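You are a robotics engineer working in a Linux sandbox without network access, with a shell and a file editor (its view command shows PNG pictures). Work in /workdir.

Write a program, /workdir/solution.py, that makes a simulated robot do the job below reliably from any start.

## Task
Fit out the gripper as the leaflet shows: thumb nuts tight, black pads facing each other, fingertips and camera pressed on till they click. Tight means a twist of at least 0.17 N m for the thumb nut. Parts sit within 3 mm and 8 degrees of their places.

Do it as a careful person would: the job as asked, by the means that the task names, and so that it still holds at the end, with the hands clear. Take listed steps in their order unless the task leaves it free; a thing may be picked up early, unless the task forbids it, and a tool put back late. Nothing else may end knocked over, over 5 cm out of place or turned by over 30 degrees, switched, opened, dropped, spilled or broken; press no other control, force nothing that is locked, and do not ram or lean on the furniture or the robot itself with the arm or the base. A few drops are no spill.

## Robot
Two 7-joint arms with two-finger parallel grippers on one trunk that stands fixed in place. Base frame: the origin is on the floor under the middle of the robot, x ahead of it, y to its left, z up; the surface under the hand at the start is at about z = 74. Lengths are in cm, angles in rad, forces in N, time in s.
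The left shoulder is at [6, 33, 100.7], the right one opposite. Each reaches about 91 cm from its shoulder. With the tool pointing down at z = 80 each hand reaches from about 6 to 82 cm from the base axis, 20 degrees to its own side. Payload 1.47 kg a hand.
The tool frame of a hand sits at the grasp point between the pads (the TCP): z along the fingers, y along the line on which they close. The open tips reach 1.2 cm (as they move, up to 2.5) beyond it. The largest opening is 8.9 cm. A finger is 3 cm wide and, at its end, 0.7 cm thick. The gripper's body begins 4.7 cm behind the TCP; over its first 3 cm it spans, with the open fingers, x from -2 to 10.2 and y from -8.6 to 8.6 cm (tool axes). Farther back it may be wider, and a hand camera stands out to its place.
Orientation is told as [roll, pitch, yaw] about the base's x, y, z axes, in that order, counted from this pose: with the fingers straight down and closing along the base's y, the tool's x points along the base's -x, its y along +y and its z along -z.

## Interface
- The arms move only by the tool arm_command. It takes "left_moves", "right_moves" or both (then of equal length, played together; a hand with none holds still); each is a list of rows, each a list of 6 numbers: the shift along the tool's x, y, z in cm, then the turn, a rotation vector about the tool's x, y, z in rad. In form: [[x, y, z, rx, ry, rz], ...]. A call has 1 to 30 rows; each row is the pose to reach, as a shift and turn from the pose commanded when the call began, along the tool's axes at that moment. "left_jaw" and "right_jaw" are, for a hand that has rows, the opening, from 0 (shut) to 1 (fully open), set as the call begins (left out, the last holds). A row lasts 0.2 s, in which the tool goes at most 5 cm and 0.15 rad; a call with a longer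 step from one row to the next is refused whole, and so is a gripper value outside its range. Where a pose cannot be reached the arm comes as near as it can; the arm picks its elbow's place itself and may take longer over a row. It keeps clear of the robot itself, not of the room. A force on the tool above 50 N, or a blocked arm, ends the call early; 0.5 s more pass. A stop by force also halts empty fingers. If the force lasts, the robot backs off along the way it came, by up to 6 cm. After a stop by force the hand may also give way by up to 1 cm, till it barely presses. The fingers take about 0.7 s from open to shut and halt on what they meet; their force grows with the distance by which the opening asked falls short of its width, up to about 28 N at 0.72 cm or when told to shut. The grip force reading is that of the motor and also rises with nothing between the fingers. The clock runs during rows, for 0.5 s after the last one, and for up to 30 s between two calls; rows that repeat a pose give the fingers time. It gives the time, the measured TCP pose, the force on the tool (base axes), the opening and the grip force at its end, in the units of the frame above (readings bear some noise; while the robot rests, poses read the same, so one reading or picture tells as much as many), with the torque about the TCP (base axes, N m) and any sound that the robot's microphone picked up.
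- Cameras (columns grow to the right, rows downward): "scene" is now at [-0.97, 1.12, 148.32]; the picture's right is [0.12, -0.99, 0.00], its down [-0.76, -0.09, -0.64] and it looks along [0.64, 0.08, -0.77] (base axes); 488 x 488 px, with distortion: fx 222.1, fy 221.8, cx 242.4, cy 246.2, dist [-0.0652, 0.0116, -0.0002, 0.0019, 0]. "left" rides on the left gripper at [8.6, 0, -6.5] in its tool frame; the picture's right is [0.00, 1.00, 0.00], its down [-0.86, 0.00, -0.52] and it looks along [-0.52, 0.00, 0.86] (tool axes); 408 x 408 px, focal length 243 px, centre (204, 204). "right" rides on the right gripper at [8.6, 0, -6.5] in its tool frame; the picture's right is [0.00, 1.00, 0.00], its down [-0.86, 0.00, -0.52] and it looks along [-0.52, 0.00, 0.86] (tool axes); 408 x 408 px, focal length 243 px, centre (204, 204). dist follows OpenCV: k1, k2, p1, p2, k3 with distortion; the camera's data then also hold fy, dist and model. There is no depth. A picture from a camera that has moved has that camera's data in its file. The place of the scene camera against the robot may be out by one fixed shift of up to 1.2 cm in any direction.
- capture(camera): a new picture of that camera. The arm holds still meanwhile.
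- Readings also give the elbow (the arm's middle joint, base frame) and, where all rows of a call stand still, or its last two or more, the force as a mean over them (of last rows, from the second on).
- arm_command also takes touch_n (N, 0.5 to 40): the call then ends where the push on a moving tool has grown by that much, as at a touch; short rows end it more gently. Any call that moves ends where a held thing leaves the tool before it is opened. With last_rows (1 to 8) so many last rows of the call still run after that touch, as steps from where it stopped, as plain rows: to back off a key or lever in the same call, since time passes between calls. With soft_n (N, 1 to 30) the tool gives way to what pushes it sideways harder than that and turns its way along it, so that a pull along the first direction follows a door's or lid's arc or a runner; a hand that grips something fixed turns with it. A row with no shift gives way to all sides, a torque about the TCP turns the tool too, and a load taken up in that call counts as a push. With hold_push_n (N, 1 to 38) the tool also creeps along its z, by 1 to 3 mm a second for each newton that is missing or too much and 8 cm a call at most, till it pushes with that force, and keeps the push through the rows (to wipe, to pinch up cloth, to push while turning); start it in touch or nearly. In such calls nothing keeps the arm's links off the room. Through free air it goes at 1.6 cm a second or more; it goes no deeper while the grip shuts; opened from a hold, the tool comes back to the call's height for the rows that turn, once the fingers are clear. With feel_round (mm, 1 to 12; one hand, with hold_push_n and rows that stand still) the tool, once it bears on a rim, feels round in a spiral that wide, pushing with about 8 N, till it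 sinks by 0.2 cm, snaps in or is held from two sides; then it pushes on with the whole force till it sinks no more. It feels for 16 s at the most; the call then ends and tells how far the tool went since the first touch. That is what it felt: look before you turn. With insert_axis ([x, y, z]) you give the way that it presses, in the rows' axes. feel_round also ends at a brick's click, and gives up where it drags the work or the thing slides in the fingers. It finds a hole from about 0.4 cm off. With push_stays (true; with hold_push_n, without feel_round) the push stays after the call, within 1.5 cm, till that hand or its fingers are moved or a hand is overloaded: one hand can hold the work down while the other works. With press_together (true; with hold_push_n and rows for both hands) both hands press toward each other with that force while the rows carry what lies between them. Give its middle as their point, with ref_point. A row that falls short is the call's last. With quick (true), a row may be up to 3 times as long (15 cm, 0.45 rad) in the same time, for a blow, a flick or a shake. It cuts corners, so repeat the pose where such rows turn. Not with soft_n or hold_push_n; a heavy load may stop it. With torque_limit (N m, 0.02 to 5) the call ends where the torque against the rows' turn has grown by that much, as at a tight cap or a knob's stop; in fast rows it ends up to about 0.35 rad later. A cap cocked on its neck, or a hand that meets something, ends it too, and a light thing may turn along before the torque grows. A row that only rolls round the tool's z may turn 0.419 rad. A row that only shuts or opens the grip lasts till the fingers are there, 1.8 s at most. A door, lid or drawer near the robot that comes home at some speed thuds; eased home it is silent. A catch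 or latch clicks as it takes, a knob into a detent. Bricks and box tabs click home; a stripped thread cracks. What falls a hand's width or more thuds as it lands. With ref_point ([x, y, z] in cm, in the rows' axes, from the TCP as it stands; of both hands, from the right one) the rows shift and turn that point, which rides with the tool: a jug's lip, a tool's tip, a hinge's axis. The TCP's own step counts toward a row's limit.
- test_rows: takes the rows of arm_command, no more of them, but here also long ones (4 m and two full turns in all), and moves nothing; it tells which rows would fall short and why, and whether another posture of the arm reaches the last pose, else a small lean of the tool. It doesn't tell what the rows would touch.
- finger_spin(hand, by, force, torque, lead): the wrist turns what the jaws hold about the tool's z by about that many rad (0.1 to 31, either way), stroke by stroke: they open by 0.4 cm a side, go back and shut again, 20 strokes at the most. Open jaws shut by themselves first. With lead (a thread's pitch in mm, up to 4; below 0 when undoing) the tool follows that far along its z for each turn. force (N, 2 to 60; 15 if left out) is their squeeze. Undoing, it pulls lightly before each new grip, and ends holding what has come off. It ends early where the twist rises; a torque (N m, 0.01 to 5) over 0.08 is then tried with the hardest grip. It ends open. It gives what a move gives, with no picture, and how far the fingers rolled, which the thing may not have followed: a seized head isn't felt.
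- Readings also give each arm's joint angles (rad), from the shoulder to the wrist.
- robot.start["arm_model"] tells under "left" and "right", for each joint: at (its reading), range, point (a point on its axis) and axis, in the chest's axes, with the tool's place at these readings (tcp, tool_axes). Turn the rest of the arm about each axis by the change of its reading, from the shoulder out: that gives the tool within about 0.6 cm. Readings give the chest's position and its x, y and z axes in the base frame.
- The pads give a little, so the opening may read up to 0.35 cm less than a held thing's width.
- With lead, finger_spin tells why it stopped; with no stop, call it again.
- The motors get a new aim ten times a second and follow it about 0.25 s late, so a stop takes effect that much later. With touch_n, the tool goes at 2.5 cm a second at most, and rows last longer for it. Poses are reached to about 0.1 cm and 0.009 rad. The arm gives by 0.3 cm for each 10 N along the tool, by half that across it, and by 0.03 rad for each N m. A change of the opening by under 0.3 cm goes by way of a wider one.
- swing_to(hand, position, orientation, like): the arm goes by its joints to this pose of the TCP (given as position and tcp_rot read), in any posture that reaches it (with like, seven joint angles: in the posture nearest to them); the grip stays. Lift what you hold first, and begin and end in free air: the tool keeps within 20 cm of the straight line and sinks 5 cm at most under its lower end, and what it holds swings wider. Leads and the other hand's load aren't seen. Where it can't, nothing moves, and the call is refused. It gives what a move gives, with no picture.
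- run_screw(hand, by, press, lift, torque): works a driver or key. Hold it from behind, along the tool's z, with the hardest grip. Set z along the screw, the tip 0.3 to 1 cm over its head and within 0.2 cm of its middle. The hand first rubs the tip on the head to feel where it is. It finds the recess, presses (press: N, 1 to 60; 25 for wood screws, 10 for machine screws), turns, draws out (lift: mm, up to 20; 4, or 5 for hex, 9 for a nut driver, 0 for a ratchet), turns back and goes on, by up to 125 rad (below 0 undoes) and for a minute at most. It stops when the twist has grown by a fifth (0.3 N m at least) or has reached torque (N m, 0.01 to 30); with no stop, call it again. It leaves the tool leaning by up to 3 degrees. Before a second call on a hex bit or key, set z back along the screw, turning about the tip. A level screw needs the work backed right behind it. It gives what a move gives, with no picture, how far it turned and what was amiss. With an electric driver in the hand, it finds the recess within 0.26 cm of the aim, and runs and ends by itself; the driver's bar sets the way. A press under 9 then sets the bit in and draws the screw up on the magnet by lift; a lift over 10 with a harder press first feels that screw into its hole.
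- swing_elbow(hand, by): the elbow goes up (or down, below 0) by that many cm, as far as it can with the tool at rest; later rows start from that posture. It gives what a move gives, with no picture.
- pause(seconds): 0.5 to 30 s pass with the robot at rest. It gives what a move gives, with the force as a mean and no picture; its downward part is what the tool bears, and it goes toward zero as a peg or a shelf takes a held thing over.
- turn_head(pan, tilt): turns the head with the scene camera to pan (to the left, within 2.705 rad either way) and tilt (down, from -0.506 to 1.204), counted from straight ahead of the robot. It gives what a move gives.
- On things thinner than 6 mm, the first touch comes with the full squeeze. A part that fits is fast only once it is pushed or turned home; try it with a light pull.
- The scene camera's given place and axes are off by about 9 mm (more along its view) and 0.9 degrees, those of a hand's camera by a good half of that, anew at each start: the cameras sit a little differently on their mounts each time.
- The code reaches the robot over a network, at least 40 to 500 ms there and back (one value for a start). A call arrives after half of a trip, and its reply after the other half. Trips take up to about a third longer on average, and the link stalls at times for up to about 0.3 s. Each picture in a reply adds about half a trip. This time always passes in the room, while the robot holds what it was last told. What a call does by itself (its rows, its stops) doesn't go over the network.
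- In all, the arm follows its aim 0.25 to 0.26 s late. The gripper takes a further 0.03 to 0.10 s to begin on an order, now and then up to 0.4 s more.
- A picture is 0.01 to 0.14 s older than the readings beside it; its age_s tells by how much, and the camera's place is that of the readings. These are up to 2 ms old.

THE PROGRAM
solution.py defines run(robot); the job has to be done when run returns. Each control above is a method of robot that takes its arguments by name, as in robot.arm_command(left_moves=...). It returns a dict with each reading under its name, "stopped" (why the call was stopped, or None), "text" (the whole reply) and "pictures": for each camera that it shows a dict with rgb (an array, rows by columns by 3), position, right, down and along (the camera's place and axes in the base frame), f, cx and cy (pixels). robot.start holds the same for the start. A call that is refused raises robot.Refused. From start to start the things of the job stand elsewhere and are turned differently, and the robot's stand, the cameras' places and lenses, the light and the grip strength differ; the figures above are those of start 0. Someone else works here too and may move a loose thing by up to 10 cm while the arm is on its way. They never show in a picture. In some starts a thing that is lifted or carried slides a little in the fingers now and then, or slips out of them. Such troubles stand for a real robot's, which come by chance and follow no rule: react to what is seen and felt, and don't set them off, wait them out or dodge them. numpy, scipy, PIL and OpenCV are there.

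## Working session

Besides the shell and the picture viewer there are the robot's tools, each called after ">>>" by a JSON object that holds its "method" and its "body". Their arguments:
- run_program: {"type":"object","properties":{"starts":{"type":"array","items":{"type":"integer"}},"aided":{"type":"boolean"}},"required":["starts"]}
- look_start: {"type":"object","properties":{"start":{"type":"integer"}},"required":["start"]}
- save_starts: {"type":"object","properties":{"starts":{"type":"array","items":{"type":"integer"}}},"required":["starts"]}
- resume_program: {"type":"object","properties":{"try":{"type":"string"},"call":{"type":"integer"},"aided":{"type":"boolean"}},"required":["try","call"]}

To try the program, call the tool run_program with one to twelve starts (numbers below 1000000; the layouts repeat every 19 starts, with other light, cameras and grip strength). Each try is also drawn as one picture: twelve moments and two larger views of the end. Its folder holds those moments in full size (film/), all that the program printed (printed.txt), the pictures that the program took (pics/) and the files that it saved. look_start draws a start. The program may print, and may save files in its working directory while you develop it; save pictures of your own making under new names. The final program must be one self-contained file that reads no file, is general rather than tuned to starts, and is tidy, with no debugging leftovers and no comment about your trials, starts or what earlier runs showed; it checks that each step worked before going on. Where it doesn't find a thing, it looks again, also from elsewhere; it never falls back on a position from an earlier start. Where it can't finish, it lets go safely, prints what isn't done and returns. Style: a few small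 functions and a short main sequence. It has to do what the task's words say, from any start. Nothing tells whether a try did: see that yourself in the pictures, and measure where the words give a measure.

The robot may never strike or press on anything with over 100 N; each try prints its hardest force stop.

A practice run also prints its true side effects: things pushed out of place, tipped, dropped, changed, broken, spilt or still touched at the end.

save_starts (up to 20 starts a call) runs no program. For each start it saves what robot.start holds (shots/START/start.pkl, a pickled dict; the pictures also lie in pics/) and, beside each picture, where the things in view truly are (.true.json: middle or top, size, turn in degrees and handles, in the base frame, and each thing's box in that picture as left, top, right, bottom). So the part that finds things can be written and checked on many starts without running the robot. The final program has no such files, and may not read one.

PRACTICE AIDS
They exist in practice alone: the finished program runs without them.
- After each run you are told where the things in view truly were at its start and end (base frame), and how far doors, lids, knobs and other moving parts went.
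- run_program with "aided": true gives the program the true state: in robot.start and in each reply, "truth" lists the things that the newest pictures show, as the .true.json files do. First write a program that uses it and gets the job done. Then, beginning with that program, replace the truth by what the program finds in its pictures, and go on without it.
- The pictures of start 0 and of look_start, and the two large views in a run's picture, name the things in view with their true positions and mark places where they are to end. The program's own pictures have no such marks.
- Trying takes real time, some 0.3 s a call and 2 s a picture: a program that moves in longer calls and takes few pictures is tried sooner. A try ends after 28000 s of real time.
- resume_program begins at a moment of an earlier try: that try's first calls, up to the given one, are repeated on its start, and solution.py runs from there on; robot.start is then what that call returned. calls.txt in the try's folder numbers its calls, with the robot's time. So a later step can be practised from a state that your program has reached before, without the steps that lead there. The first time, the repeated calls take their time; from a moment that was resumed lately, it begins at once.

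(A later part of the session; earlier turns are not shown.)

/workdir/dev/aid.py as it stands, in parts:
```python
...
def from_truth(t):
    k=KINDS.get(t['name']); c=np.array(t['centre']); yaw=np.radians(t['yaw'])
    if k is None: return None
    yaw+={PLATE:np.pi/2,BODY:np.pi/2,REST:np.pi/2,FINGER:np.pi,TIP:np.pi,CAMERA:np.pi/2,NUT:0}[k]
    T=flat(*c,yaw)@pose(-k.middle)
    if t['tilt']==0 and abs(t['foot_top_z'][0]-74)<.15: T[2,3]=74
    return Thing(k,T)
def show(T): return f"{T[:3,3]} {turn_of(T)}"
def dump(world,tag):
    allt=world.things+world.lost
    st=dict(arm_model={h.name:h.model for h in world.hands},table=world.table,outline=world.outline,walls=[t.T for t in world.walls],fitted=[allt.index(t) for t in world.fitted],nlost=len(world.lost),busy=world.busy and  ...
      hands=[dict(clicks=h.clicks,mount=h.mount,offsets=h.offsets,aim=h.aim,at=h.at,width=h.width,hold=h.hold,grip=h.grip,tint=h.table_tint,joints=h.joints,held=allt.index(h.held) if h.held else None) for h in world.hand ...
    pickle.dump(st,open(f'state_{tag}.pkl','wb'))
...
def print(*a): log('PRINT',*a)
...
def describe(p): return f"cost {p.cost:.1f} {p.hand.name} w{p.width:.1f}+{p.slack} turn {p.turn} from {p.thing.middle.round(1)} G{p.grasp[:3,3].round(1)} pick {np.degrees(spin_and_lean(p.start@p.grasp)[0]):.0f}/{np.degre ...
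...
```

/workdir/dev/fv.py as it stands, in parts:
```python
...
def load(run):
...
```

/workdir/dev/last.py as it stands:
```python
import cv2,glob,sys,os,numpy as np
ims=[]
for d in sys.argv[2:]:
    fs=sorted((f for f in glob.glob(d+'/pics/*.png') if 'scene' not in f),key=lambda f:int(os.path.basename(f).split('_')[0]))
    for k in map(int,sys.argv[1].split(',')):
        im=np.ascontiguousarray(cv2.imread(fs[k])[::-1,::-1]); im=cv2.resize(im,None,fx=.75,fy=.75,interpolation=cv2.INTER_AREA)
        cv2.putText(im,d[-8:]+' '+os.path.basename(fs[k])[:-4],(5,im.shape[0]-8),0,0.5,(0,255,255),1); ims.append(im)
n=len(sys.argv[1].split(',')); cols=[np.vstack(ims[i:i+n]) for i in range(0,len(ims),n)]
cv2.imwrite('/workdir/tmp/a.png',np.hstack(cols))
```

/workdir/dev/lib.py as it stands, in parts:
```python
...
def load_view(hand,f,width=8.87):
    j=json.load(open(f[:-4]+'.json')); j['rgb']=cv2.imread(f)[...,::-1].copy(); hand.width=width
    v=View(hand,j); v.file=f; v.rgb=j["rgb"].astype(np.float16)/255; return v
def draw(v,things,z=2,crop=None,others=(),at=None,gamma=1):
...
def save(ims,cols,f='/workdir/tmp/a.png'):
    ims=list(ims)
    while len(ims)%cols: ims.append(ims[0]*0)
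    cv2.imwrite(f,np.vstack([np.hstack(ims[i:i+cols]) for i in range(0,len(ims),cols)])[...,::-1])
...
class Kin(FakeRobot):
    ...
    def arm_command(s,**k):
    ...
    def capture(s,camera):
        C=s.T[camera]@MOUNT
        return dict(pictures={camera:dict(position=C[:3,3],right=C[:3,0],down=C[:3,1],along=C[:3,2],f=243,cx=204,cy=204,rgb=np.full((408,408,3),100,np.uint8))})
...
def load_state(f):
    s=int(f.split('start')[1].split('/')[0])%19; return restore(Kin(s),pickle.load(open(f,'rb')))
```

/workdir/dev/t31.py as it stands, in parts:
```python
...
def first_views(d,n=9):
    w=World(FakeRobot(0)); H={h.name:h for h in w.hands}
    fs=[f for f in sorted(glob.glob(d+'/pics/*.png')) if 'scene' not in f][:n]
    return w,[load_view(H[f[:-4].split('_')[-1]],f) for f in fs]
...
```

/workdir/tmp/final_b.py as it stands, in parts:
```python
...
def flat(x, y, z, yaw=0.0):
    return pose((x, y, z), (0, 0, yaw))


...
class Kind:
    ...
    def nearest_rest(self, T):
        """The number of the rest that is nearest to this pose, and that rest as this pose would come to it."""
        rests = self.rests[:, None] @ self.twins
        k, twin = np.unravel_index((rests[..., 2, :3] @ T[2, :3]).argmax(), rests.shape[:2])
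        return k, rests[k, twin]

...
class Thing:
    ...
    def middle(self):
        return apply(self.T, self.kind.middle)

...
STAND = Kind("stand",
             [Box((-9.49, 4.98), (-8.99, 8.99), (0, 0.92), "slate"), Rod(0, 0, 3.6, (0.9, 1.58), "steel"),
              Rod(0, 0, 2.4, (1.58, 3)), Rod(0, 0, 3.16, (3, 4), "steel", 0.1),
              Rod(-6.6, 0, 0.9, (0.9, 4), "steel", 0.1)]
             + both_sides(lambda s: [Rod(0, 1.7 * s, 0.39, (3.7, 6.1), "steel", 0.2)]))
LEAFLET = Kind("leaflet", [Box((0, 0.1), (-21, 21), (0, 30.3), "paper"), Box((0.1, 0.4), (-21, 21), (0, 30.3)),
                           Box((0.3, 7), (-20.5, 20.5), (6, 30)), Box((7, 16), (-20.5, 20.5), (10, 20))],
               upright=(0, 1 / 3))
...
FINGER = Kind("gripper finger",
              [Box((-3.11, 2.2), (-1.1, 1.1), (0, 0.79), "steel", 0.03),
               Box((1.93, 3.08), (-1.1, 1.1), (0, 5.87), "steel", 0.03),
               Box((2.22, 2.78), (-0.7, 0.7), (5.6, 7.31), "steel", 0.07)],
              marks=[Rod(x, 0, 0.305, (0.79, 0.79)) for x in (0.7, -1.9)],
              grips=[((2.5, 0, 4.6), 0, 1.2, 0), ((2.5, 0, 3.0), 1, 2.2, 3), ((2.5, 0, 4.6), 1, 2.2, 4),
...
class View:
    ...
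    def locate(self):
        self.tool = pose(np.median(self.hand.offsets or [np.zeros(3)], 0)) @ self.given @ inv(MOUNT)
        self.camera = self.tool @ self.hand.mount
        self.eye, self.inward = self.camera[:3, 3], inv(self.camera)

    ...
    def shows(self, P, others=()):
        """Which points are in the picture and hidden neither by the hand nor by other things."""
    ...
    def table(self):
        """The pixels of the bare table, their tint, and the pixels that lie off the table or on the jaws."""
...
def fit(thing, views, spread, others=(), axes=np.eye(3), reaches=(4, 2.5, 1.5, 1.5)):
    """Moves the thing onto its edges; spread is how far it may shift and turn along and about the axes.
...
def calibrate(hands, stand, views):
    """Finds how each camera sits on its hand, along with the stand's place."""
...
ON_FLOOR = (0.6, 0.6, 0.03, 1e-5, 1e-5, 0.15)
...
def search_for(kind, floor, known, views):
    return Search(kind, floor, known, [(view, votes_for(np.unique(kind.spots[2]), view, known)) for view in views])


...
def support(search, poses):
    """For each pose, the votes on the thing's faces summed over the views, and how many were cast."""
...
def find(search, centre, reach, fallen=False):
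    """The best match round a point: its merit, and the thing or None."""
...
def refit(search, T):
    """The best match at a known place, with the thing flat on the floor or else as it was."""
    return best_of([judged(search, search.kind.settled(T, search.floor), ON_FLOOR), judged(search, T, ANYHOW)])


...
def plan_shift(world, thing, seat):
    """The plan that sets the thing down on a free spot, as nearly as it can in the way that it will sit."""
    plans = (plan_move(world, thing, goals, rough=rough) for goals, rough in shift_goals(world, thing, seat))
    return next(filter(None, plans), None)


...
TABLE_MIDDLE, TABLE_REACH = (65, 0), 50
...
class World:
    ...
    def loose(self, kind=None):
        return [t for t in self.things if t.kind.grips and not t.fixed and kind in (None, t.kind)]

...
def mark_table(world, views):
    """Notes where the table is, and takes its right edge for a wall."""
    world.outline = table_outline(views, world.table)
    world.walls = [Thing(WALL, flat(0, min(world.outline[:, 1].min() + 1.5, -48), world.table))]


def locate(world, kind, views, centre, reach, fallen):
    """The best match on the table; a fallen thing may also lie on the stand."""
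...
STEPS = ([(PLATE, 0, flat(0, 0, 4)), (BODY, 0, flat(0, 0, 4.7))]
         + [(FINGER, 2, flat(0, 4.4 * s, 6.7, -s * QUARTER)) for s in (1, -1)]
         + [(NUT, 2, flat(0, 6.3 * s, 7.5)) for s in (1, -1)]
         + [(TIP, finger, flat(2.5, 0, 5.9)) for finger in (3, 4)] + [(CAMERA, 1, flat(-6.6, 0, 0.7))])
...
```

View /workdir/tmp/a.png

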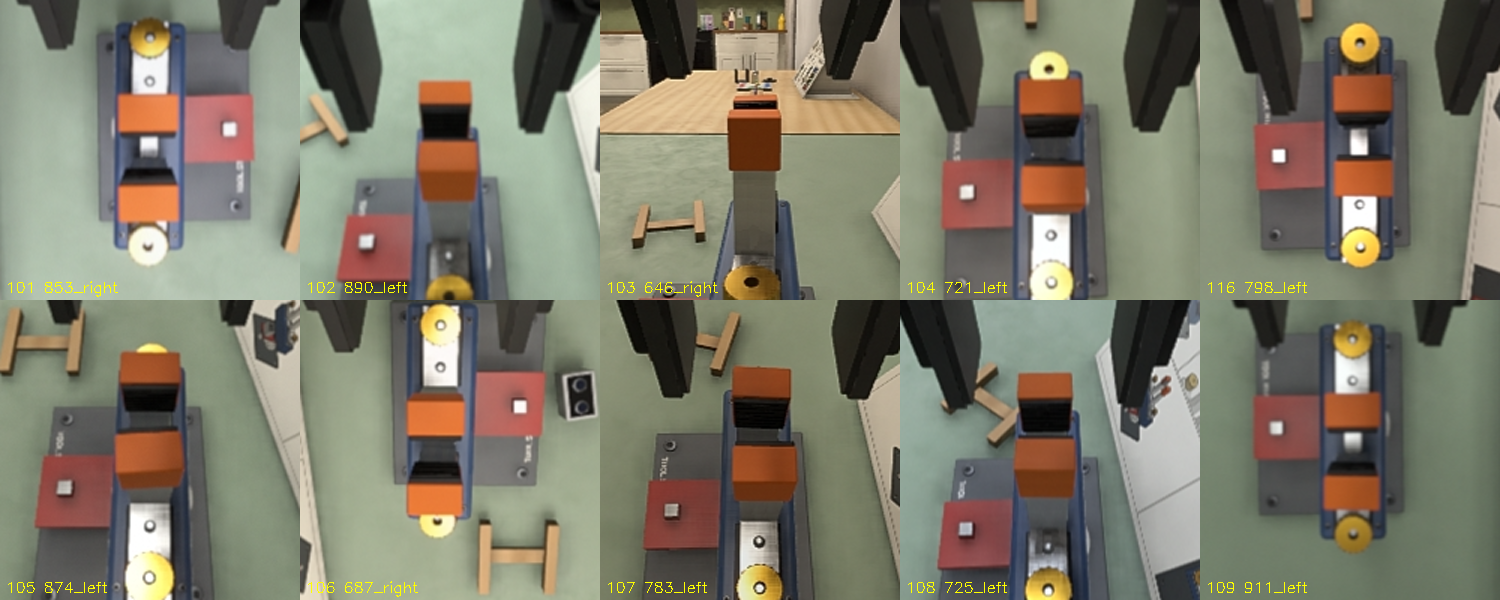

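View /workdir/runs/040_start105/film.png

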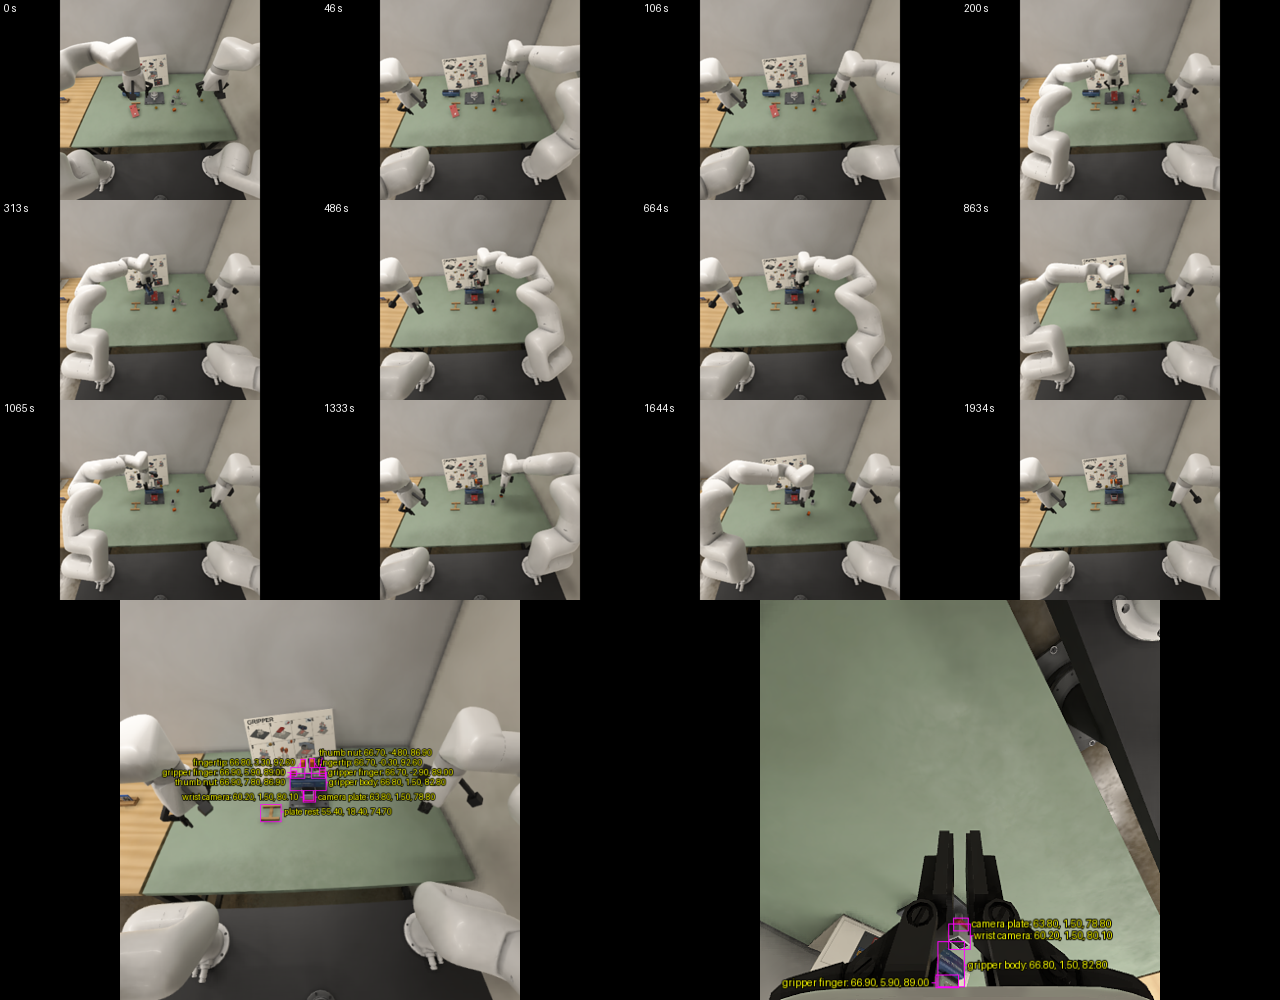

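>>> {"method": "run_program", "body": {"starts": [110,111,112,113,114]}}

```text
start 110: the program ran to its end; ended at 1967 s after 1079 calls; force stops 0; side effects: none; picture: runs/041_start110/film.png
truly, at the start (base frame, cm): camera plate middle [59.9, 32.8, 75.6], turned 177.0 degrees; gripper body middle [73.2, 29.5, 78.1], turned 104.0 degrees; gripper finger middle [56.4, -18.4, 77.6], turned 171.0 degrees; gripper finger middle [57.9, -28.9, 77.6], turned -132.0 degrees; thumb nut middle [68.0, -6.6, 74.7], turned 121.0 degrees; fingertip middle [55.8, 11.8, 75.4], turned -95.0 degrees; thumb nut middle [67.3, -1.6, 74.7], turned 150.0 degrees; fingertip middle [55.8, 17.3, 75.4], turned -99.0 degrees; wrist camera middle [60.8, -8.2, 75.4], turned 77.0 degrees; plate rest middle [60.4, 26.8, 74.7], turned -82.0 degrees
truly, at the end (base frame, cm): camera plate middle [63.8, 11.5, 78.8], turned -90.0 degrees; gripper body middle [66.8, 11.5, 82.8], turned 89.0 degrees; gripper finger middle [66.8, 7.1, 89.0], turned -91.0 degrees; gripper finger middle [66.8, 15.9, 89.0], turned 89.0 degrees; thumb nut middle [66.9, 17.8, 86.9], turned 117.0 degrees; fingertip middle [66.8, 9.7, 92.6], turned -92.0 degrees; thumb nut middle [66.7, 5.2, 86.9], turned 171.0 degrees; fingertip middle [66.8, 13.3, 92.6], turned 91.0 degrees; wrist camera middle [60.2, 11.5, 80.1], turned 90.0 degrees; plate rest middle [60.3, 26.8, 74.7], turned -81.0 degrees
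Trying again: the left hand was stopped on its way
Trying again: the camera plate slipped out of the fingers
Trying again: the camera plate did not come between the fingers
Trying again: there is no room to grip the camera plate this way
Trying again: the camera plate is not where it was
Trying again: the camera plate did not come between the fingers
Trying again: the left hand was stopped on its way
Trying again: the camera plate slipped out of the fingers
Trying again: the right hand was stopped on its way
Trying again: the gripper finger slipped out of the fingers
Trying again: the gripper finger has slid in the fingers
Trying again: the gripper finger slipped out of the fingers
Trying again: the thumb nut slipped out of the fingers
Trying again: the right hand was stopped on its way
Trying again: the wrist camera slipped out of the fingers

start 111: the program ran to its end; ended at 1235 s after 651 calls; force stops 0; side effects: none; picture: runs/041_start111/film.png
truly, at the start (base frame, cm): camera plate middle [51.1, 20.2, 74.8], turned -178.0 degrees; gripper body middle [68.9, 30.3, 78.1], turned -160.0 degrees; gripper finger middle [71.6, -13.0, 77.6], turned 95.0 degrees; gripper finger middle [57.3, -29.8, 77.6], turned -76.0 degrees; thumb nut middle [56.0, 6.6, 74.7], turned 111.0 degrees; fingertip middle [46.8, -24.1, 75.4], turned 157.0 degrees; thumb nut middle [64.7, -13.5, 74.7], turned -42.0 degrees; fingertip middle [52.9, -7.4, 75.4], turned 24.0 degrees; wrist camera middle [44.7, -12.2, 75.4], turned -38.0 degrees; plate rest middle [58.8, 18.5, 74.7], turned -90.0 degrees
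truly, at the end (base frame, cm): camera plate middle [63.8, 1.5, 78.8], turned -90.0 degrees; gripper body middle [66.8, 1.5, 82.8], turned 89.0 degrees; gripper finger middle [66.8, 5.9, 89.0], turned 89.0 degrees; gripper finger middle [66.8, -2.9, 89.0], turned -93.0 degrees; thumb nut middle [66.9, 7.8, 86.9], turned 54.0 degrees; fingertip middle [66.9, -0.3, 92.6], turned -92.0 degrees; thumb nut middle [66.8, -4.8, 86.9], turned 20.0 degrees; fingertip middle [66.8, 3.2, 92.6], turned 90.0 degrees; wrist camera middle [60.2, 1.5, 80.1], turned 90.0 degrees; plate rest middle [58.8, 18.5, 74.7], turned -90.0 degrees
Trying again: the camera plate did not come between the fingers

start 112: the program ran to its end; ended at 712 s after 402 calls; force stops 0; side effects: none; picture: runs/041_start112/film.png
truly, at the start (base frame, cm): camera plate middle [48.2, 31.6, 75.7], turned 40.0 degrees; gripper body middle [72.0, 33.0, 78.1], turned -90.0 degrees; gripper finger middle [49.8, -5.0, 77.6], turned 20.0 degrees; gripper finger middle [71.8, -1.0, 77.6], turned -109.0 degrees; thumb nut middle [66.4, -12.7, 74.7], turned 156.0 degrees; fingertip middle [62.9, 0.0, 75.4], turned 44.0 degrees; thumb nut middle [48.5, 9.9, 74.7], turned 54.0 degrees; fingertip middle [80.1, -17.8, 75.4], turned 104.0 degrees; wrist camera middle [59.4, -18.8, 75.4], turned 28.0 degrees; plate rest middle [48.0, 24.0, 74.7], turned -66.0 degrees
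truly, at the end (base frame, cm): camera plate middle [63.8, 11.4, 78.8], turned -89.0 degrees; gripper body middle [66.8, 11.5, 82.8], turned 91.0 degrees; gripper finger middle [66.7, 15.8, 89.0], turned 91.0 degrees; gripper finger middle [66.8, 7.0, 89.0], turned -88.0 degrees; thumb nut middle [66.4, -12.7, 74.7], turned 156.0 degrees; fingertip middle [62.9, 0.0, 75.4], turned 44.0 degrees; thumb nut middle [66.7, 17.8, 87.1], turned 51.0 degrees; fingertip middle [80.1, -17.8, 75.4], turned 104.0 degrees; wrist camera middle [59.4, -18.8, 75.4], turned 28.0 degrees; plate rest middle [48.1, 24.0, 74.7], turned -66.0 degrees
Trying again: the camera plate did not come between the fingers
Stopped: a thumb nut is not both down and tight. Not fitted: thumb nut, thumb nut, fingertip, fingertip, wrist camera

start 113: the program ran to its end; ended at 4678 s after 1364 calls; force stops 0; side effects: none; picture: runs/041_start113/film.png
truly, at the start (base frame, cm): camera plate middle [52.0, 4.4, 75.3], turned -97.0 degrees; gripper body middle [65.2, 32.9, 78.1], turned -4.0 degrees; gripper finger middle [93.5, -22.8, 77.6], turned 20.0 degrees; gripper finger middle [60.1, -23.1, 77.6], turned 127.0 degrees; thumb nut middle [69.3, 13.3, 74.7], turned 101.0 degrees; fingertip middle [44.0, 14.8, 75.4], turned -84.0 degrees; thumb nut middle [66.5, -11.4, 74.7], turned 128.0 degrees; fingertip middle [50.2, -5.8, 75.4], turned 66.0 degrees; wrist camera middle [73.3, -14.7, 75.4], turned -80.0 degrees; plate rest middle [58.8, 18.5, 74.7], turned -90.0 degrees
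truly, at the end (base frame, cm): camera plate middle [63.8, 1.5, 78.8], turned -90.0 degrees; gripper body middle [66.8, 1.5, 82.8], turned -90.0 degrees; gripper finger middle [93.5, -22.8, 77.6], turned 20.0 degrees; gripper finger middle [66.8, 5.9, 89.0], turned 91.0 degrees; thumb nut middle [69.3, 13.3, 74.7], turned 101.0 degrees; fingertip middle [44.0, 14.8, 75.4], turned -84.0 degrees; thumb nut middle [66.5, -11.4, 74.7], turned 128.0 degrees; fingertip middle [50.2, -5.8, 75.4], turned 66.0 degrees; wrist camera middle [66.6, -19.3, 75.4], turned -84.0 degrees; plate rest middle [58.8, 18.5, 74.7], turned -90.0 degrees
Trying again: the gripper finger sits badly in the fingers
Trying again: the gripper finger is not where it was
Trying again: the wrist camera did not come between the fingers
Trying again: the gripper finger could not be gripped where it lay
Trying again: the gripper finger could not be gripped where it lay
Trying again: the gripper finger could not be gripped where it lay
Trying again: the gripper finger could not be gripped where it lay
Trying again: the gripper finger could not be gripped where it lay
Trying again: the gripper finger could not be gripped where it lay
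Trying again: the gripper finger could not be gripped where it lay
Trying again: the gripper finger could not be gripped where it lay
Trying again: the gripper finger could not be gripped where it lay
Trying again: the gripper finger could not be gripped where it lay
Trying again: the gripper finger could not be gripped where it lay
Trying again: the gripper finger could not be gripped where it lay
Trying again: the gripper finger could not be gripped where it lay
Trying again: the gripper finger could not be gripped where it lay
Trying again: the gripper finger could not be gripped where it lay
Trying again: the gripper finger could not be gripped where it lay
Trying again: the gripper finger could not be gripped where it lay
Trying again: the gripper finger could not be gripped where it lay
Stopped: a step failed too often. Not fitted: gripper finger, thumb nut, thumb nut, fingertip, fingertip, wrist camera

start 114: the program ran to its end; ended at 1859 s after 1038 calls; force stops 0; side effects: none; picture: runs/041_start114/film.png
truly, at the start (base frame, cm): camera plate middle [44.9, 27.5, 76.0], turned -177.0 degrees; gripper body middle [72.6, 33.5, 78.1], turned 104.0 degrees; gripper finger middle [82.8, -19.5, 77.6], turned 25.0 degrees; gripper finger middle [71.2, -20.8, 77.6], turned -115.0 degrees; thumb nut middle [47.6, 2.2, 74.7], turned 117.0 degrees; fingertip middle [49.3, -4.3, 75.4], turned -63.0 degrees; thumb nut middle [70.0, -28.9, 74.7], turned 51.0 degrees; fingertip middle [55.8, 3.1, 75.4], turned -21.0 degrees; wrist camera middle [56.1, -3.3, 75.4], turned -29.0 degrees; plate rest middle [49.1, 23.3, 74.7], turned -100.0 degrees
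truly, at the end (base frame, cm): camera plate middle [63.8, 11.5, 78.8], turned -90.0 degrees; gripper body middle [66.8, 11.5, 82.8], turned 90.0 degrees; gripper finger middle [66.8, 15.9, 89.0], turned 89.0 degrees; gripper finger middle [66.8, 7.1, 89.0], turned -90.0 degrees; thumb nut middle [66.8, 5.2, 86.9], turned -135.0 degrees; fingertip middle [66.8, 13.3, 92.6], turned 89.0 degrees; thumb nut middle [66.8, 17.8, 86.9], turned -169.0 degrees; fingertip middle [66.8, 9.7, 92.6], turned -90.0 degrees; wrist camera middle [60.2, 11.5, 80.1], turned -90.0 degrees; plate rest middle [49.2, 23.3, 74.7], turned -100.0 degrees
Trying again: the left hand was stopped on its way
Trying again: the thumb nut slipped out of the fingers
Trying again: the thumb nut is not where it was
Trying again: the fingertip does not go on
Trying again: the left hand was stopped on its way
Trying again: the wrist camera slipped out of the fingers
```

```bash
cd /workdir; tail -150 runs/041_start112/calls.txt | awk '{printf "%s:%s%s ",$1,$2,($4=="arm_command"?"":substr($4,1,3))}'; echo; python3 dev/last.py -7,-6,-5 runs/041_start112; cp tmp/a.png tmp/b.png;  python3 dev/last.py -4,-3,-2 runs/041_start112; python3 -c "
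import cv2,numpy as np
cv2.imwrite('tmp/a.png',np.hstack([cv2.imread('tmp/b.png'),cv2.imread('tmp/a.png')]))"; grep -l "" runs/*start{18,37,94}/log.txt 2>/dev/null; grep -E "pick gripper finger|push|shift gripper finger" runs/034_start94/log.txt | cut -c1-200
```

```text
253:447.1 254:449.4 255:450.5 256:452.1 257:452.2cap 258:453.2 259:454.1 260:454.2cap 261:455.2 262:457.6 263:458.8 264:459.7 265:460.7 266:464.0 267:464.8 268:464.9cap 269:468.5 270:469.8 271:470.6 272:470.8cap 273:472.0swi 274:473.8 275:474.9swi 276:476.2 277:477.0 278:477.1cap 279:483.1 280:484.3 281:485.2 282:485.3cap 283:490.2swi 284:494.2 285:495.1 286:495.2cap 287:496.9 288:497.9 289:498.1cap 290:499.1 291:501.8 292:503.0 293:504.9 294:507.1 295:509.5 296:510.4 297:510.6cap 298:511.5 299:512.4 300:512.5cap 301:513.5 302:514.9 303:516.1 304:518.1 305:520.6 306:521.9 307:523.9 308:526.4 309:527.6 310:529.7 311:532.5 312:533.8 313:536.5 314:539.8 315:541.0 316:543.1 317:545.5 318:546.8 319:548.8 320:551.3 321:552.5 322:554.6 323:557.0 324:558.3 325:560.3 326:563.2 327:564.4 328:566.5 329:569.1 330:570.4 331:572.4 332:574.9 333:576.1 334:578.2 335:580.6 336:581.9 337:584.0 338:586.4 339:587.7 340:590.5 341:592.9 342:595.0 343:597.0 344:599.6 345:600.9 346:602.9 347:605.4 348:606.8 349:608.9 350:611.3 351:612.6 352:614.6 353:617.1 354:618.3 355:620.4 356:622.8 357:624.1 358:626.1 359:629.0 360:630.2 361:632.3 362:634.8 363:636.2 364:638.3 365:640.7 366:642.0 367:644.0 368:646.5 369:647.7 370:649.8 371:652.2 372:653.5 373:655.5 374:658.0 375:659.3 376:661.4 377:663.8 378:665.0 379:667.1 380:669.5 381:670.8 382:672.8 383:675.3 384:676.5 385:678.6 386:681.0 387:682.3 388:685.1 389:688.3 390:689.6 391:691.7 392:694.1 393:695.4 394:698.2 395:700.6 396:702.1 397:703.2 398:705.3 399:708.5 400:709.3 401:709.5cap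 402:712.2 
runs/034_start94/log.txt
 169  304  pick gripper finger cost 3.4 right w1.2+1.8 turn 0 from [ 60.  -23.1  77.7] G[ 2.5 -0.2  5.6] pick -142/10 place -180/10 rest 0>0 to [66.8  5.9 89. ] z[ 0. -0.  1.]
 199  344 PRINT shift gripper finger
 199  344  pick gripper finger cost 16.2 right w2.2+1.8 turn 0.0 from [ 93.5 -22.8  77.6] G[4.  0.  4.7] pick -160/40 place 130/40 rest 0>0 to [ 48.  -20.   77.6] z[0. 0. 1.]
 235  393  pick gripper finger cost 3.0 right w1.2+1.8 turn 0 from [ 48.1 -20.   77.6] G[2.5 0.3 6.4] pick -139/10 place -180/10 rest 0>0 to [66.8 -2.9 89. ] z[ 0. -0.  1.]
```

View /workdir/tmp/a.png

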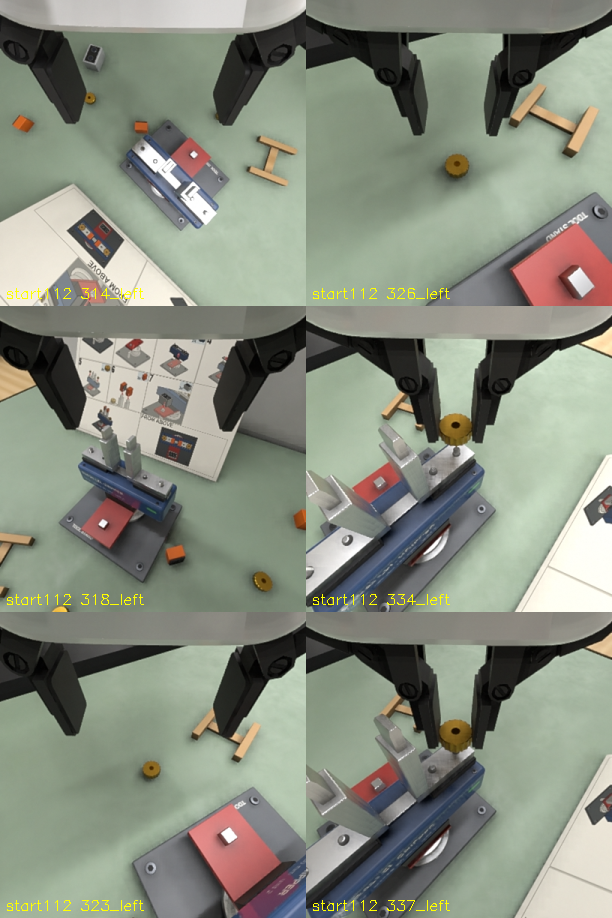

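```bash
cd /workdir; cat > solution.py <<'EOF'
def run(robot):
    def say(tag,r): print(tag,r.get('time'),r.get('stopped'),r['left_position'],r['left_tcp_rot'],'F',r['left_force'],'T',r['left_torque'],'w',r['left_gripper_width'],r['left_finger_force'],r.get('heard'))
    say('start',robot.start); print(robot.start['text'][-500:])
    z=[[0]*6]
    say('still',robot.arm_command(left_moves=z*2))
    for k in range(2):
        say('open',robot.arm_command(left_moves=z*4,left_jaw=3.2/8.89))
        say('shut',robot.arm_command(left_moves=z*2,left_jaw=0))
    robot.capture(camera='left')
EOF
cd dev; cat > t37.py <<'EOF'
from t31 import *
d='/workdir/runs/041_start113'; w,views=first_views(d,17); table=74.
H={h.name:h for h in w.hands}
leaf=find(search_for(LEAFLET,74.,[],views[:9]),TABLE_MIDDLE,55)[1]
stand=Thing(STAND,flat(66.8,1.5,74),True); print(calibrate(w.hands,stand,views),show(stand.T),flush=True)
for v in views: v.locate()
w.table=stand.T[2,3]; mark_table(w,views); print('wall',w.walls[0].T[1,3])
m,leaf=find(search_for(LEAFLET,w.table,[stand],views),leaf.middle,8); print('leaf',m,show(leaf.T),flush=True)
pickle.dump(([h.mount for h in w.hands],stand.T,leaf.T,w.walls[0].T,w.outline),open('/workdir/tmp/c113.pkl','wb'))
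fs=sorted((f for f in glob.glob(d+'/pics/*.png') if 'scene' not in f),key=lambda f:int(os.path.basename(f).split('_')[0]))
print([os.path.basename(f)[:-4] for f in fs[17:]])
F=from_truth(dict(name='gripper finger',centre=[93.5,-22.8,77.6],yaw=20,tilt=0,foot_top_z=[74,81])); print(show(F.T))
ims=[]; sel=[]
for f in fs:
    v=load_view(H[f[:-4].split('_')[-1]],f)
    if v.shows(F.middle[None])[0] and np.linalg.norm(v.eye-F.middle)<50:
        sel.append(v)
        if len(sel)<13: print(os.path.basename(f),np.linalg.norm(v.eye-F.middle).round(),round(refit(search_for(FINGER,w.table,[stand,leaf],[v]),F.T)[0],2),flush=True); ims.append(draw(v,[F],3,300))
save(ims,6)
for n in (3,6,9):
    m,t=locate(type('W',(),dict(table=w.table,things=[stand,leaf],fitted=[stand],spot=w.spot))(),FINGER,sel[-n:],F.middle,18,True); print(n,round(m,2),t.middle,t.kind.nearest_rest(t.T)[0],t.T[:3,2],t.T[:3,0],flush=True)
EOF
(timeout 400 python3 t37.py > ../tmp/o3.txt 2>&1 &) ; cat > t38.py <<'EOF'
from lib import *
fs=sorted(glob.glob('/workdir/runs/034_start94/state_*.pkl'),key=lambda f:int(f.split('_')[-1][:-4])); f=[f for f in fs if int(f.split('_')[-1][:-4])<=199][-1]
w=load_state(f); t=[t for t in w.loose(FINGER) if t.middle[0]>85][0]; seat=w.fitted[2].T@STEPS[3][2]; T0=t.T
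print(f,show(T0),'wall',w.walls[0].T[1,3],'leaf',show(w.things[1].T))
for d in ((0,0,0,0),(.2,0,0,0),(.4,0,0,0),(0,.3,0,0),(0,0,0,.06),(0,0,0,-.06),(.8,0,0,0)):
    t.T=flat(*d[:3])@T0@flat(0,0,0,d[3]); t0=time.time(); print(d,describe(plan_shift(w,t,seat)),f'{time.time()-t0:.0f}s',flush=True)
EOF
timeout 100 python3 t38.py
```

```text
/workdir/runs/034_start94/state_199.pkl [ 93.521 -22.771  73.953] [ 0.     0.    -2.796] wall -56.5 leaf [80.192  2.547 74.376] [-0.014  0.523  0.053]
(0, 0, 0, 0) cost 16.2 right w2.2+1.8 turn 0.0 from [ 93.5 -22.8  77.6] G[4.  0.  4.7] pick -160/40 place 130/40 rest 0>0 to [ 48.  -20.   77.6] z[0. 0. 1.] 0s
(0.2, 0, 0, 0) cost 16.5 right w2.2+1.8 turn 0.0 from [ 93.7 -22.8  77.6] G[4.  0.  4.7] pick -160/40 place 130/40 rest 0>0 to [ 48.  -20.   77.6] z[0. 0. 1.] 0s
(0.4, 0, 0, 0) cost 16.9 right w2.2+1.8 turn 0.0 from [ 93.9 -22.8  77.6] G[4.5 0.  4.3] pick -160/40 place 130/40 rest 0>0 to [ 48.  -20.   77.6] z[0. 0. 1.] 0s
(0, 0.3, 0, 0) cost 16.2 right w2.2+1.8 turn 0.0 from [ 93.5 -22.5  77.6] G[4.  0.  4.7] pick -160/40 place 130/40 rest 0>0 to [ 48.  -20.   77.6] z[0. 0. 1.] 0s
(0, 0, 0, 0.06) cost 16.3 right w2.2+1.8 turn 0.0 from [ 93.5 -22.8  77.6] G[4.2 0.  4.5] pick -157/50 place 130/50 rest 0>0 to [ 48.  -20.   77.6] z[0. 0. 1.] 0s
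(0, 0, 0, -0.06) cost 15.9 right w2.2+1.8 turn 0.0 from [ 93.5 -22.8  77.6] G[4.5 0.  4.3] pick -164/40 place 130/40 rest 0>0 to [ 48.  -20.   77.6] z[0. 0. 1.] 0s
(0.8, 0, 0, 0) cost 17.6 right w2.2+1.8 turn 0.0 from [ 94.3 -22.8  77.6] G[4.2 0.  6.1] pick -160/50 place 130/50 rest 0>0 to [ 48.  -20.   77.6] z[0. 0. 1.] 0s
```

>>> {"method": "resume_program", "body": {"try": "041_start112", "call": 396}}

```text
start 112: the program ran to its end; ended at 710 s after 6 calls; force stops 0; side effects: gr nut1 is still touched; picture: runs/042_start112/film.png
truly, at the start (base frame, cm): camera plate middle [48.2, 31.6, 75.7], turned 40.0 degrees; gripper body middle [72.0, 33.0, 78.1], turned -90.0 degrees; gripper finger middle [49.8, -5.0, 77.6], turned 20.0 degrees; gripper finger middle [71.8, -1.0, 77.6], turned -109.0 degrees; thumb nut middle [66.4, -12.7, 74.7], turned 156.0 degrees; fingertip middle [62.9, 0.0, 75.4], turned 44.0 degrees; thumb nut middle [48.5, 9.9, 74.7], turned 54.0 degrees; fingertip middle [80.1, -17.8, 75.4], turned 104.0 degrees; wrist camera middle [59.4, -18.8, 75.4], turned 28.0 degrees; plate rest middle [48.0, 24.0, 74.7], turned -66.0 degrees
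truly, at the end (base frame, cm): camera plate middle [63.8, 11.4, 78.8], turned -89.0 degrees; gripper body middle [66.8, 11.5, 82.8], turned 91.0 degrees; gripper finger middle [66.7, 15.9, 89.0], turned 91.0 degrees; gripper finger middle [66.8, 7.0, 89.0], turned -88.0 degrees; thumb nut middle [66.4, -12.7, 74.7], turned 156.0 degrees; fingertip middle [62.9, 0.0, 75.4], turned 44.0 degrees; thumb nut middle [66.7, 17.8, 87.1], turned 58.0 degrees; fingertip middle [80.1, -17.8, 75.4], turned 104.0 degrees; wrist camera middle [59.4, -18.8, 75.4], turned 28.0 degrees; gripper leaflet middle [89.3, 20.1, 87.3], turned -87.0 degrees; plate rest middle [48.1, 24.0, 74.7], turned -66.0 degrees
start 702.1 None [66.58, 17.87, 90.24] [0.0, 0.007, 2.353] F [0.2, 0.7, 2.5] T [0.04, 0.01, 0.05] w 0.0 19.8 None
01, 101.96]
right_tcp_rot: [0.0, 0.0, 1.286]
right_force: [-0.7, -0.9, -0.1]
right_mean force: [-0.12, 0.18, 0.44]
right_torque: [0.0, 0.03, 0.03]
right_gripper_width: 8.9
right_finger_force: 0.0
right_joint angles: [-0.127, -0.656, 0.098, 2.461, 0.061, 1.335, 1.792]
right_elbow: [-7.5, -30.64, 126.73]
left joints allow a turn about the tool's z of: [2.967, -3.84]
chest position: [-0.02, -0.01, 100.71]
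chest axes: [[1.0, 0.0, 0.0], [0.0, 1.0, 0.0], [0.0, 0.0, 1.0]]
head pan, tilt: [0.122, 0.756]
still 703.1 None [66.58, 17.87, 90.24] [0.0, 0.007, 2.353] F [0.4, 1.0, 2.7] T [0.08, 0.01, 0.02] w 0.0 20.2 None
open 705.7 None [66.6, 17.84, 90.02] [0.0, 0.005, 2.353] F [-0.1, 0.9, -0.3] T [0.01, -0.03, -0.02] w 3.2 0.1 None
shut 706.9 None [66.62, 17.87, 90.04] [0.0, 0.007, 2.353] F [0.4, 1.4, 0.1] T [0.03, -0.03, 0.0] w 2.38 26.1 None
open 708.6 None [66.62, 17.86, 90.04] [0.0, 0.005, 2.353] F [-0.6, -0.2, 0.3] T [0.05, -0.01, 0.01] w 3.16 0.1 None
shut 709.8 None [66.62, 17.87, 90.04] [0.0, 0.007, 2.353] F [-0.4, -1.0, 0.2] T [-0.02, -0.03, 0.02] w 2.36 26.0 None
```

```bash
cd /workdir; cp tmp/final_b.py solution.py; cat tmp/o3.txt
```

```text
0.796941758488869 [66.92   1.588 74.071] [ 0.    -0.     0.001]
wall -55.5
leaf 1.2432117795813613 [80.313  2.606 74.518] [-0.015  0.523  0.055]
['101_left', '104_left', '111_left', '115_left', '118_left', '127_left', '130_left', '139_left', '146_left', '149_left', '158_left', '161_left', '169_left', '172_left', '181_left', '195_right', '198_right', '207_right', '210_right', '227_right', '231_right', '234_right', '239_right', '243_right', '246_right', '250_right', '253_right', '266_right', '269_right', '277_right', '285_right', '292_right', '298_right', '301_right', '308_right', '314_right', '317_right', '326_right', '331_right', '334_right', '339_right', '343_right', '349_right', '353_right', '356_right', '368_right', '374_right', '377_right', '382_right', '386_right', '393_right', '399_right', '403_right', '406_right', '411_right', '414_right', '418_right', '423_right', '427_right', '430_right', '435_right', '439_right', '445_right', '451_right', '454_right', '458_right', '463_right', '469_right', '472_right', '476_right', '479_right',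 '483_right', '490_right', '495_right', '498_right', '504_right', '507_right', '512_right', '516_right', '519_right', '525_right', '531_right', '538_right', '541_right', '547_right', '552_right', '555_right', '559_right', '562_right', '566_right', '571_right', '575_right', '581_right', '586_right', '594_right', '597_right', '603_right', '606_right', '610_right', '614_right', '617_right', '624_right', '630_right', '633_right', '637_right', '642_right', '645_right', '649_right', '653_right', '658_right', '661_right', '666_right', '669_right', '673_right', '677_right', '680_right', '684_right', '688_right', '691_right', '696_right', '700_right', '703_right', '707_right', '712_right', '717_right', '720_right', '724_right', '728_right', '731_right', '735_right', '738_right', '743_right', '747_right', '752_right', '755_right', '760_right', '768_right', '771_right', '776_right', '780_right', '786_right', '792_right', '795_right', '799_right', '803_right', '806_right', '812_right', '819_right', '824_right', '827_right', '832_right', '836_right', '839_right', '843_right', '847_right', '853_right', '858_right', '866_right', '869_right', '875_right', '880_right', '883_right', '889_right', '895_right', '898_right', '904_right', '907_right', '911_right', '915_right', '919_right', '925_right', '930_right', '934_right', '937_right', '942_right', '945_right', '949_right', '953_right', '956_right', '960_right', '964_right', '967_right', '971_right', '976_right', '981_right', '984_right', '989_right', '992_right', '996_right', '1000_right', '1004_right', '1007_right', '1011_right', '1018_right', '1021_right', '1028_right', '1031_right', '1036_right', '1040_right', '1045_right', '1048_right', '1053_right', '1057_right', '1063_right', '1068_right', '1072_right', '1075_right', '1079_right',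 '1082_right', '1086_right', '1090_right', '1094_right', '1097_right', '1102_right', '1105_right', '1110_right', '1116_right', '1123_right', '1126_right', '1132_right', '1135_right', '1139_right', '1143_right', '1149_right', '1152_right', '1160_right', '1165_right', '1168_right', '1173_right', '1179_right', '1182_right', '1187_right', '1191_right', '1194_right', '1198_right', '1204_right', '1207_right', '1213_right', '1217_right', '1220_right', '1224_right', '1227_right', '1231_right', '1235_right', '1241_right', '1244_right', '1249_right', '1253_right', '1259_right', '1264_right', '1268_right', '1271_right', '1277_right', '1281_right', '1284_right', '1288_right', '1291_right', '1295_right', '1299_right', '1305_right', '1308_right', '1313_right', '1318_right', '1321_right', '1325_right', '1328_right', '1332_right', '1336_right', '1341_right', '1344_right', '1350_right', '1355_right', '1358_right', '1362_right', '1366_right', '1369_right', '1376_right', '1382_right', '1385_right', '1389_right', '1393_right', '1399_right', '1404_right', '1410_right', '1413_right', '1417_right', '1422_right', '1425_right']
[ 93.486 -22.805  74.   ] [-0.    -0.    -2.793]
038_right.png 45.0 1.05
285_right.png 25.0 0.6
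292_right.png 31.0 1.17
298_right.png 31.0 0.65
301_right.png 31.0 0.64
308_right.png 36.0 0.71
314_right.png 32.0 0.74
317_right.png 31.0 0.59
326_right.png 30.0 0.9
331_right.png 27.0 0.49
334_right.png 26.0 0.48
339_right.png 32.0 0.93
3 0.85 [ 87.625 -19.296  76.895] 4 [ 0.65   0.313 -0.692] [ 0.757 -0.335  0.56 ]
6 0.83 [ 91.677 -16.857  77.737] 0 [ 0. -0.  1.] [ 0.998  0.057 -0.   ]
9 0.86 [ 90.45  -17.217  77.73 ] 0 [-0. -0.  1.] [0.998 0.061 0.   ]
```

View /workdir/tmp/a.png

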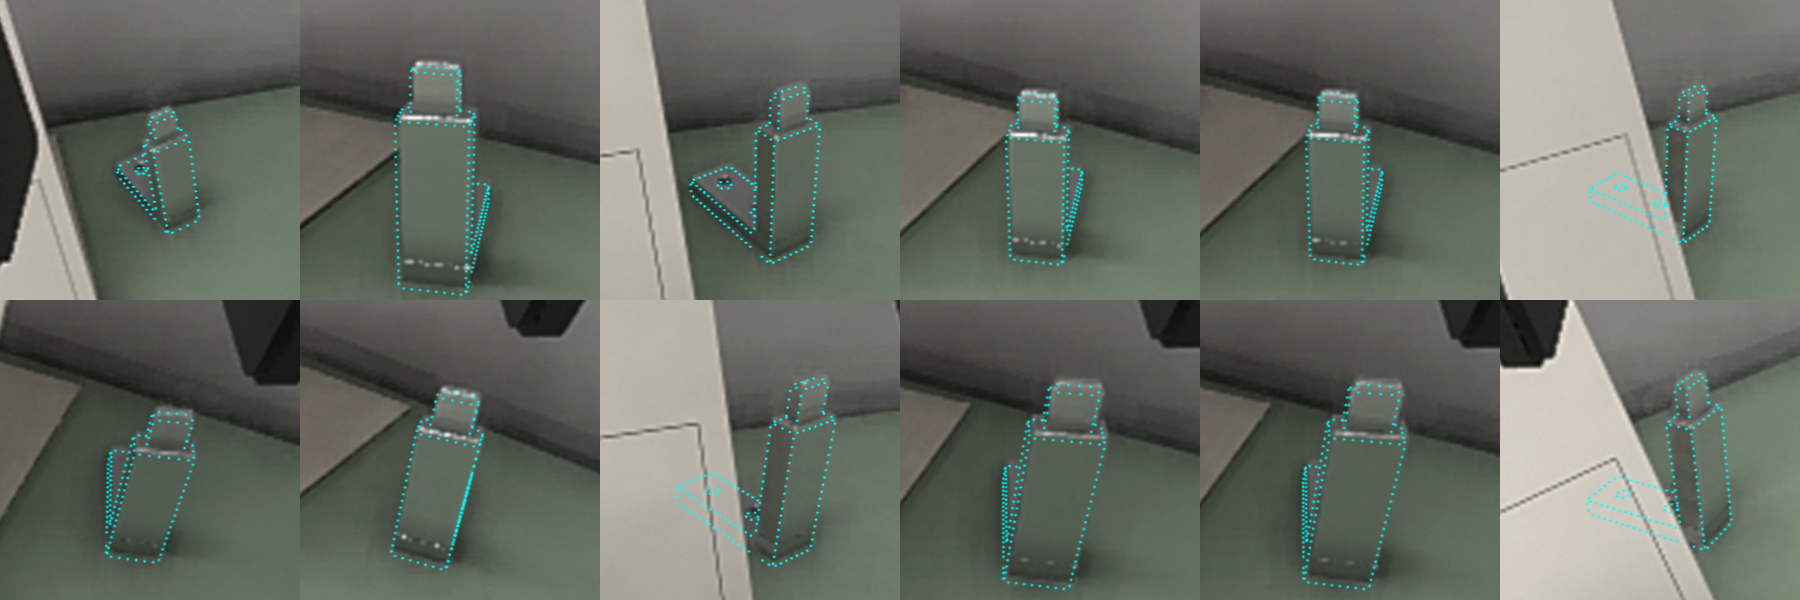

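```bash
cd /workdir/dev; cat > t39.py <<'EOF'
from t31 import *
d='/workdir/runs/041_start113'; w,views=first_views(d,17); H={h.name:h for h in w.hands}
mounts,sT,lT,wT,w.outline=pickle.load(open('/workdir/tmp/c113.pkl','rb'))
for h,m in zip(w.hands,mounts): h.mount=m
for v in views: v.locate(); v.table
stand,leaf=Thing(STAND,sT,True),Thing(LEAFLET,lT); w.table=sT[2,3]; w.things=[stand,leaf]; w.fitted=[stand]
F=from_truth(dict(name='gripper finger',centre=[93.5,-22.8,77.6],yaw=20,tilt=0,foot_top_z=[74,81]))
V=lambda *ns:[load_view(H['right'],f'{d}/pics/{n}_right.png') for n in ns]
if __name__=='__main__':
    vs=V(285,298,301,317,331,334); s=search_for(FINGER,w.table,w.things,vs); a=[];b=[]
    for v,votes in s.evidence:
        s1=s._replace(evidence=[(v,votes)]); t=Thing(FINGER,F.T); print(round(fit(t,[v],ON_FLOOR,w.things),2),support(s1,t.T[None]).T,v.table[1])
        im=(np.float32(v.rgb)*255).astype(np.uint8); a.append(cv2.resize(np.ascontiguousarray(im[::-1,::-1]),None,fx=.6,fy=.6))
        x=np.float32(votes[0,1:-1,1:-1]); b.append(cv2.resize(np.ascontiguousarray((np.dstack([x]*3)*127+128).astype(np.uint8)[::-1,::-1]),None,fx=.6,fy=.6))
    save(a+b,6,'/workdir/tmp/b.png')
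EOF
timeout 100 python3 t39.py
```

```text
0.68 [[-0.126  0.628]] [-0.101 -0.132 -0.76 ]
0.7 [[-0.099  0.777]] [-0.1   -0.13  -0.698]
0.7 [[-0.066  0.788]] [-0.1   -0.13  -0.756]
0.87 [[-0.503  0.696]] [-0.099 -0.128 -0.726]
0.62 [[-0.277  0.686]] [-0.099 -0.13  -0.827]
0.61 [[-0.228  0.705]] [-0.099 -0.13  -0.818]
```

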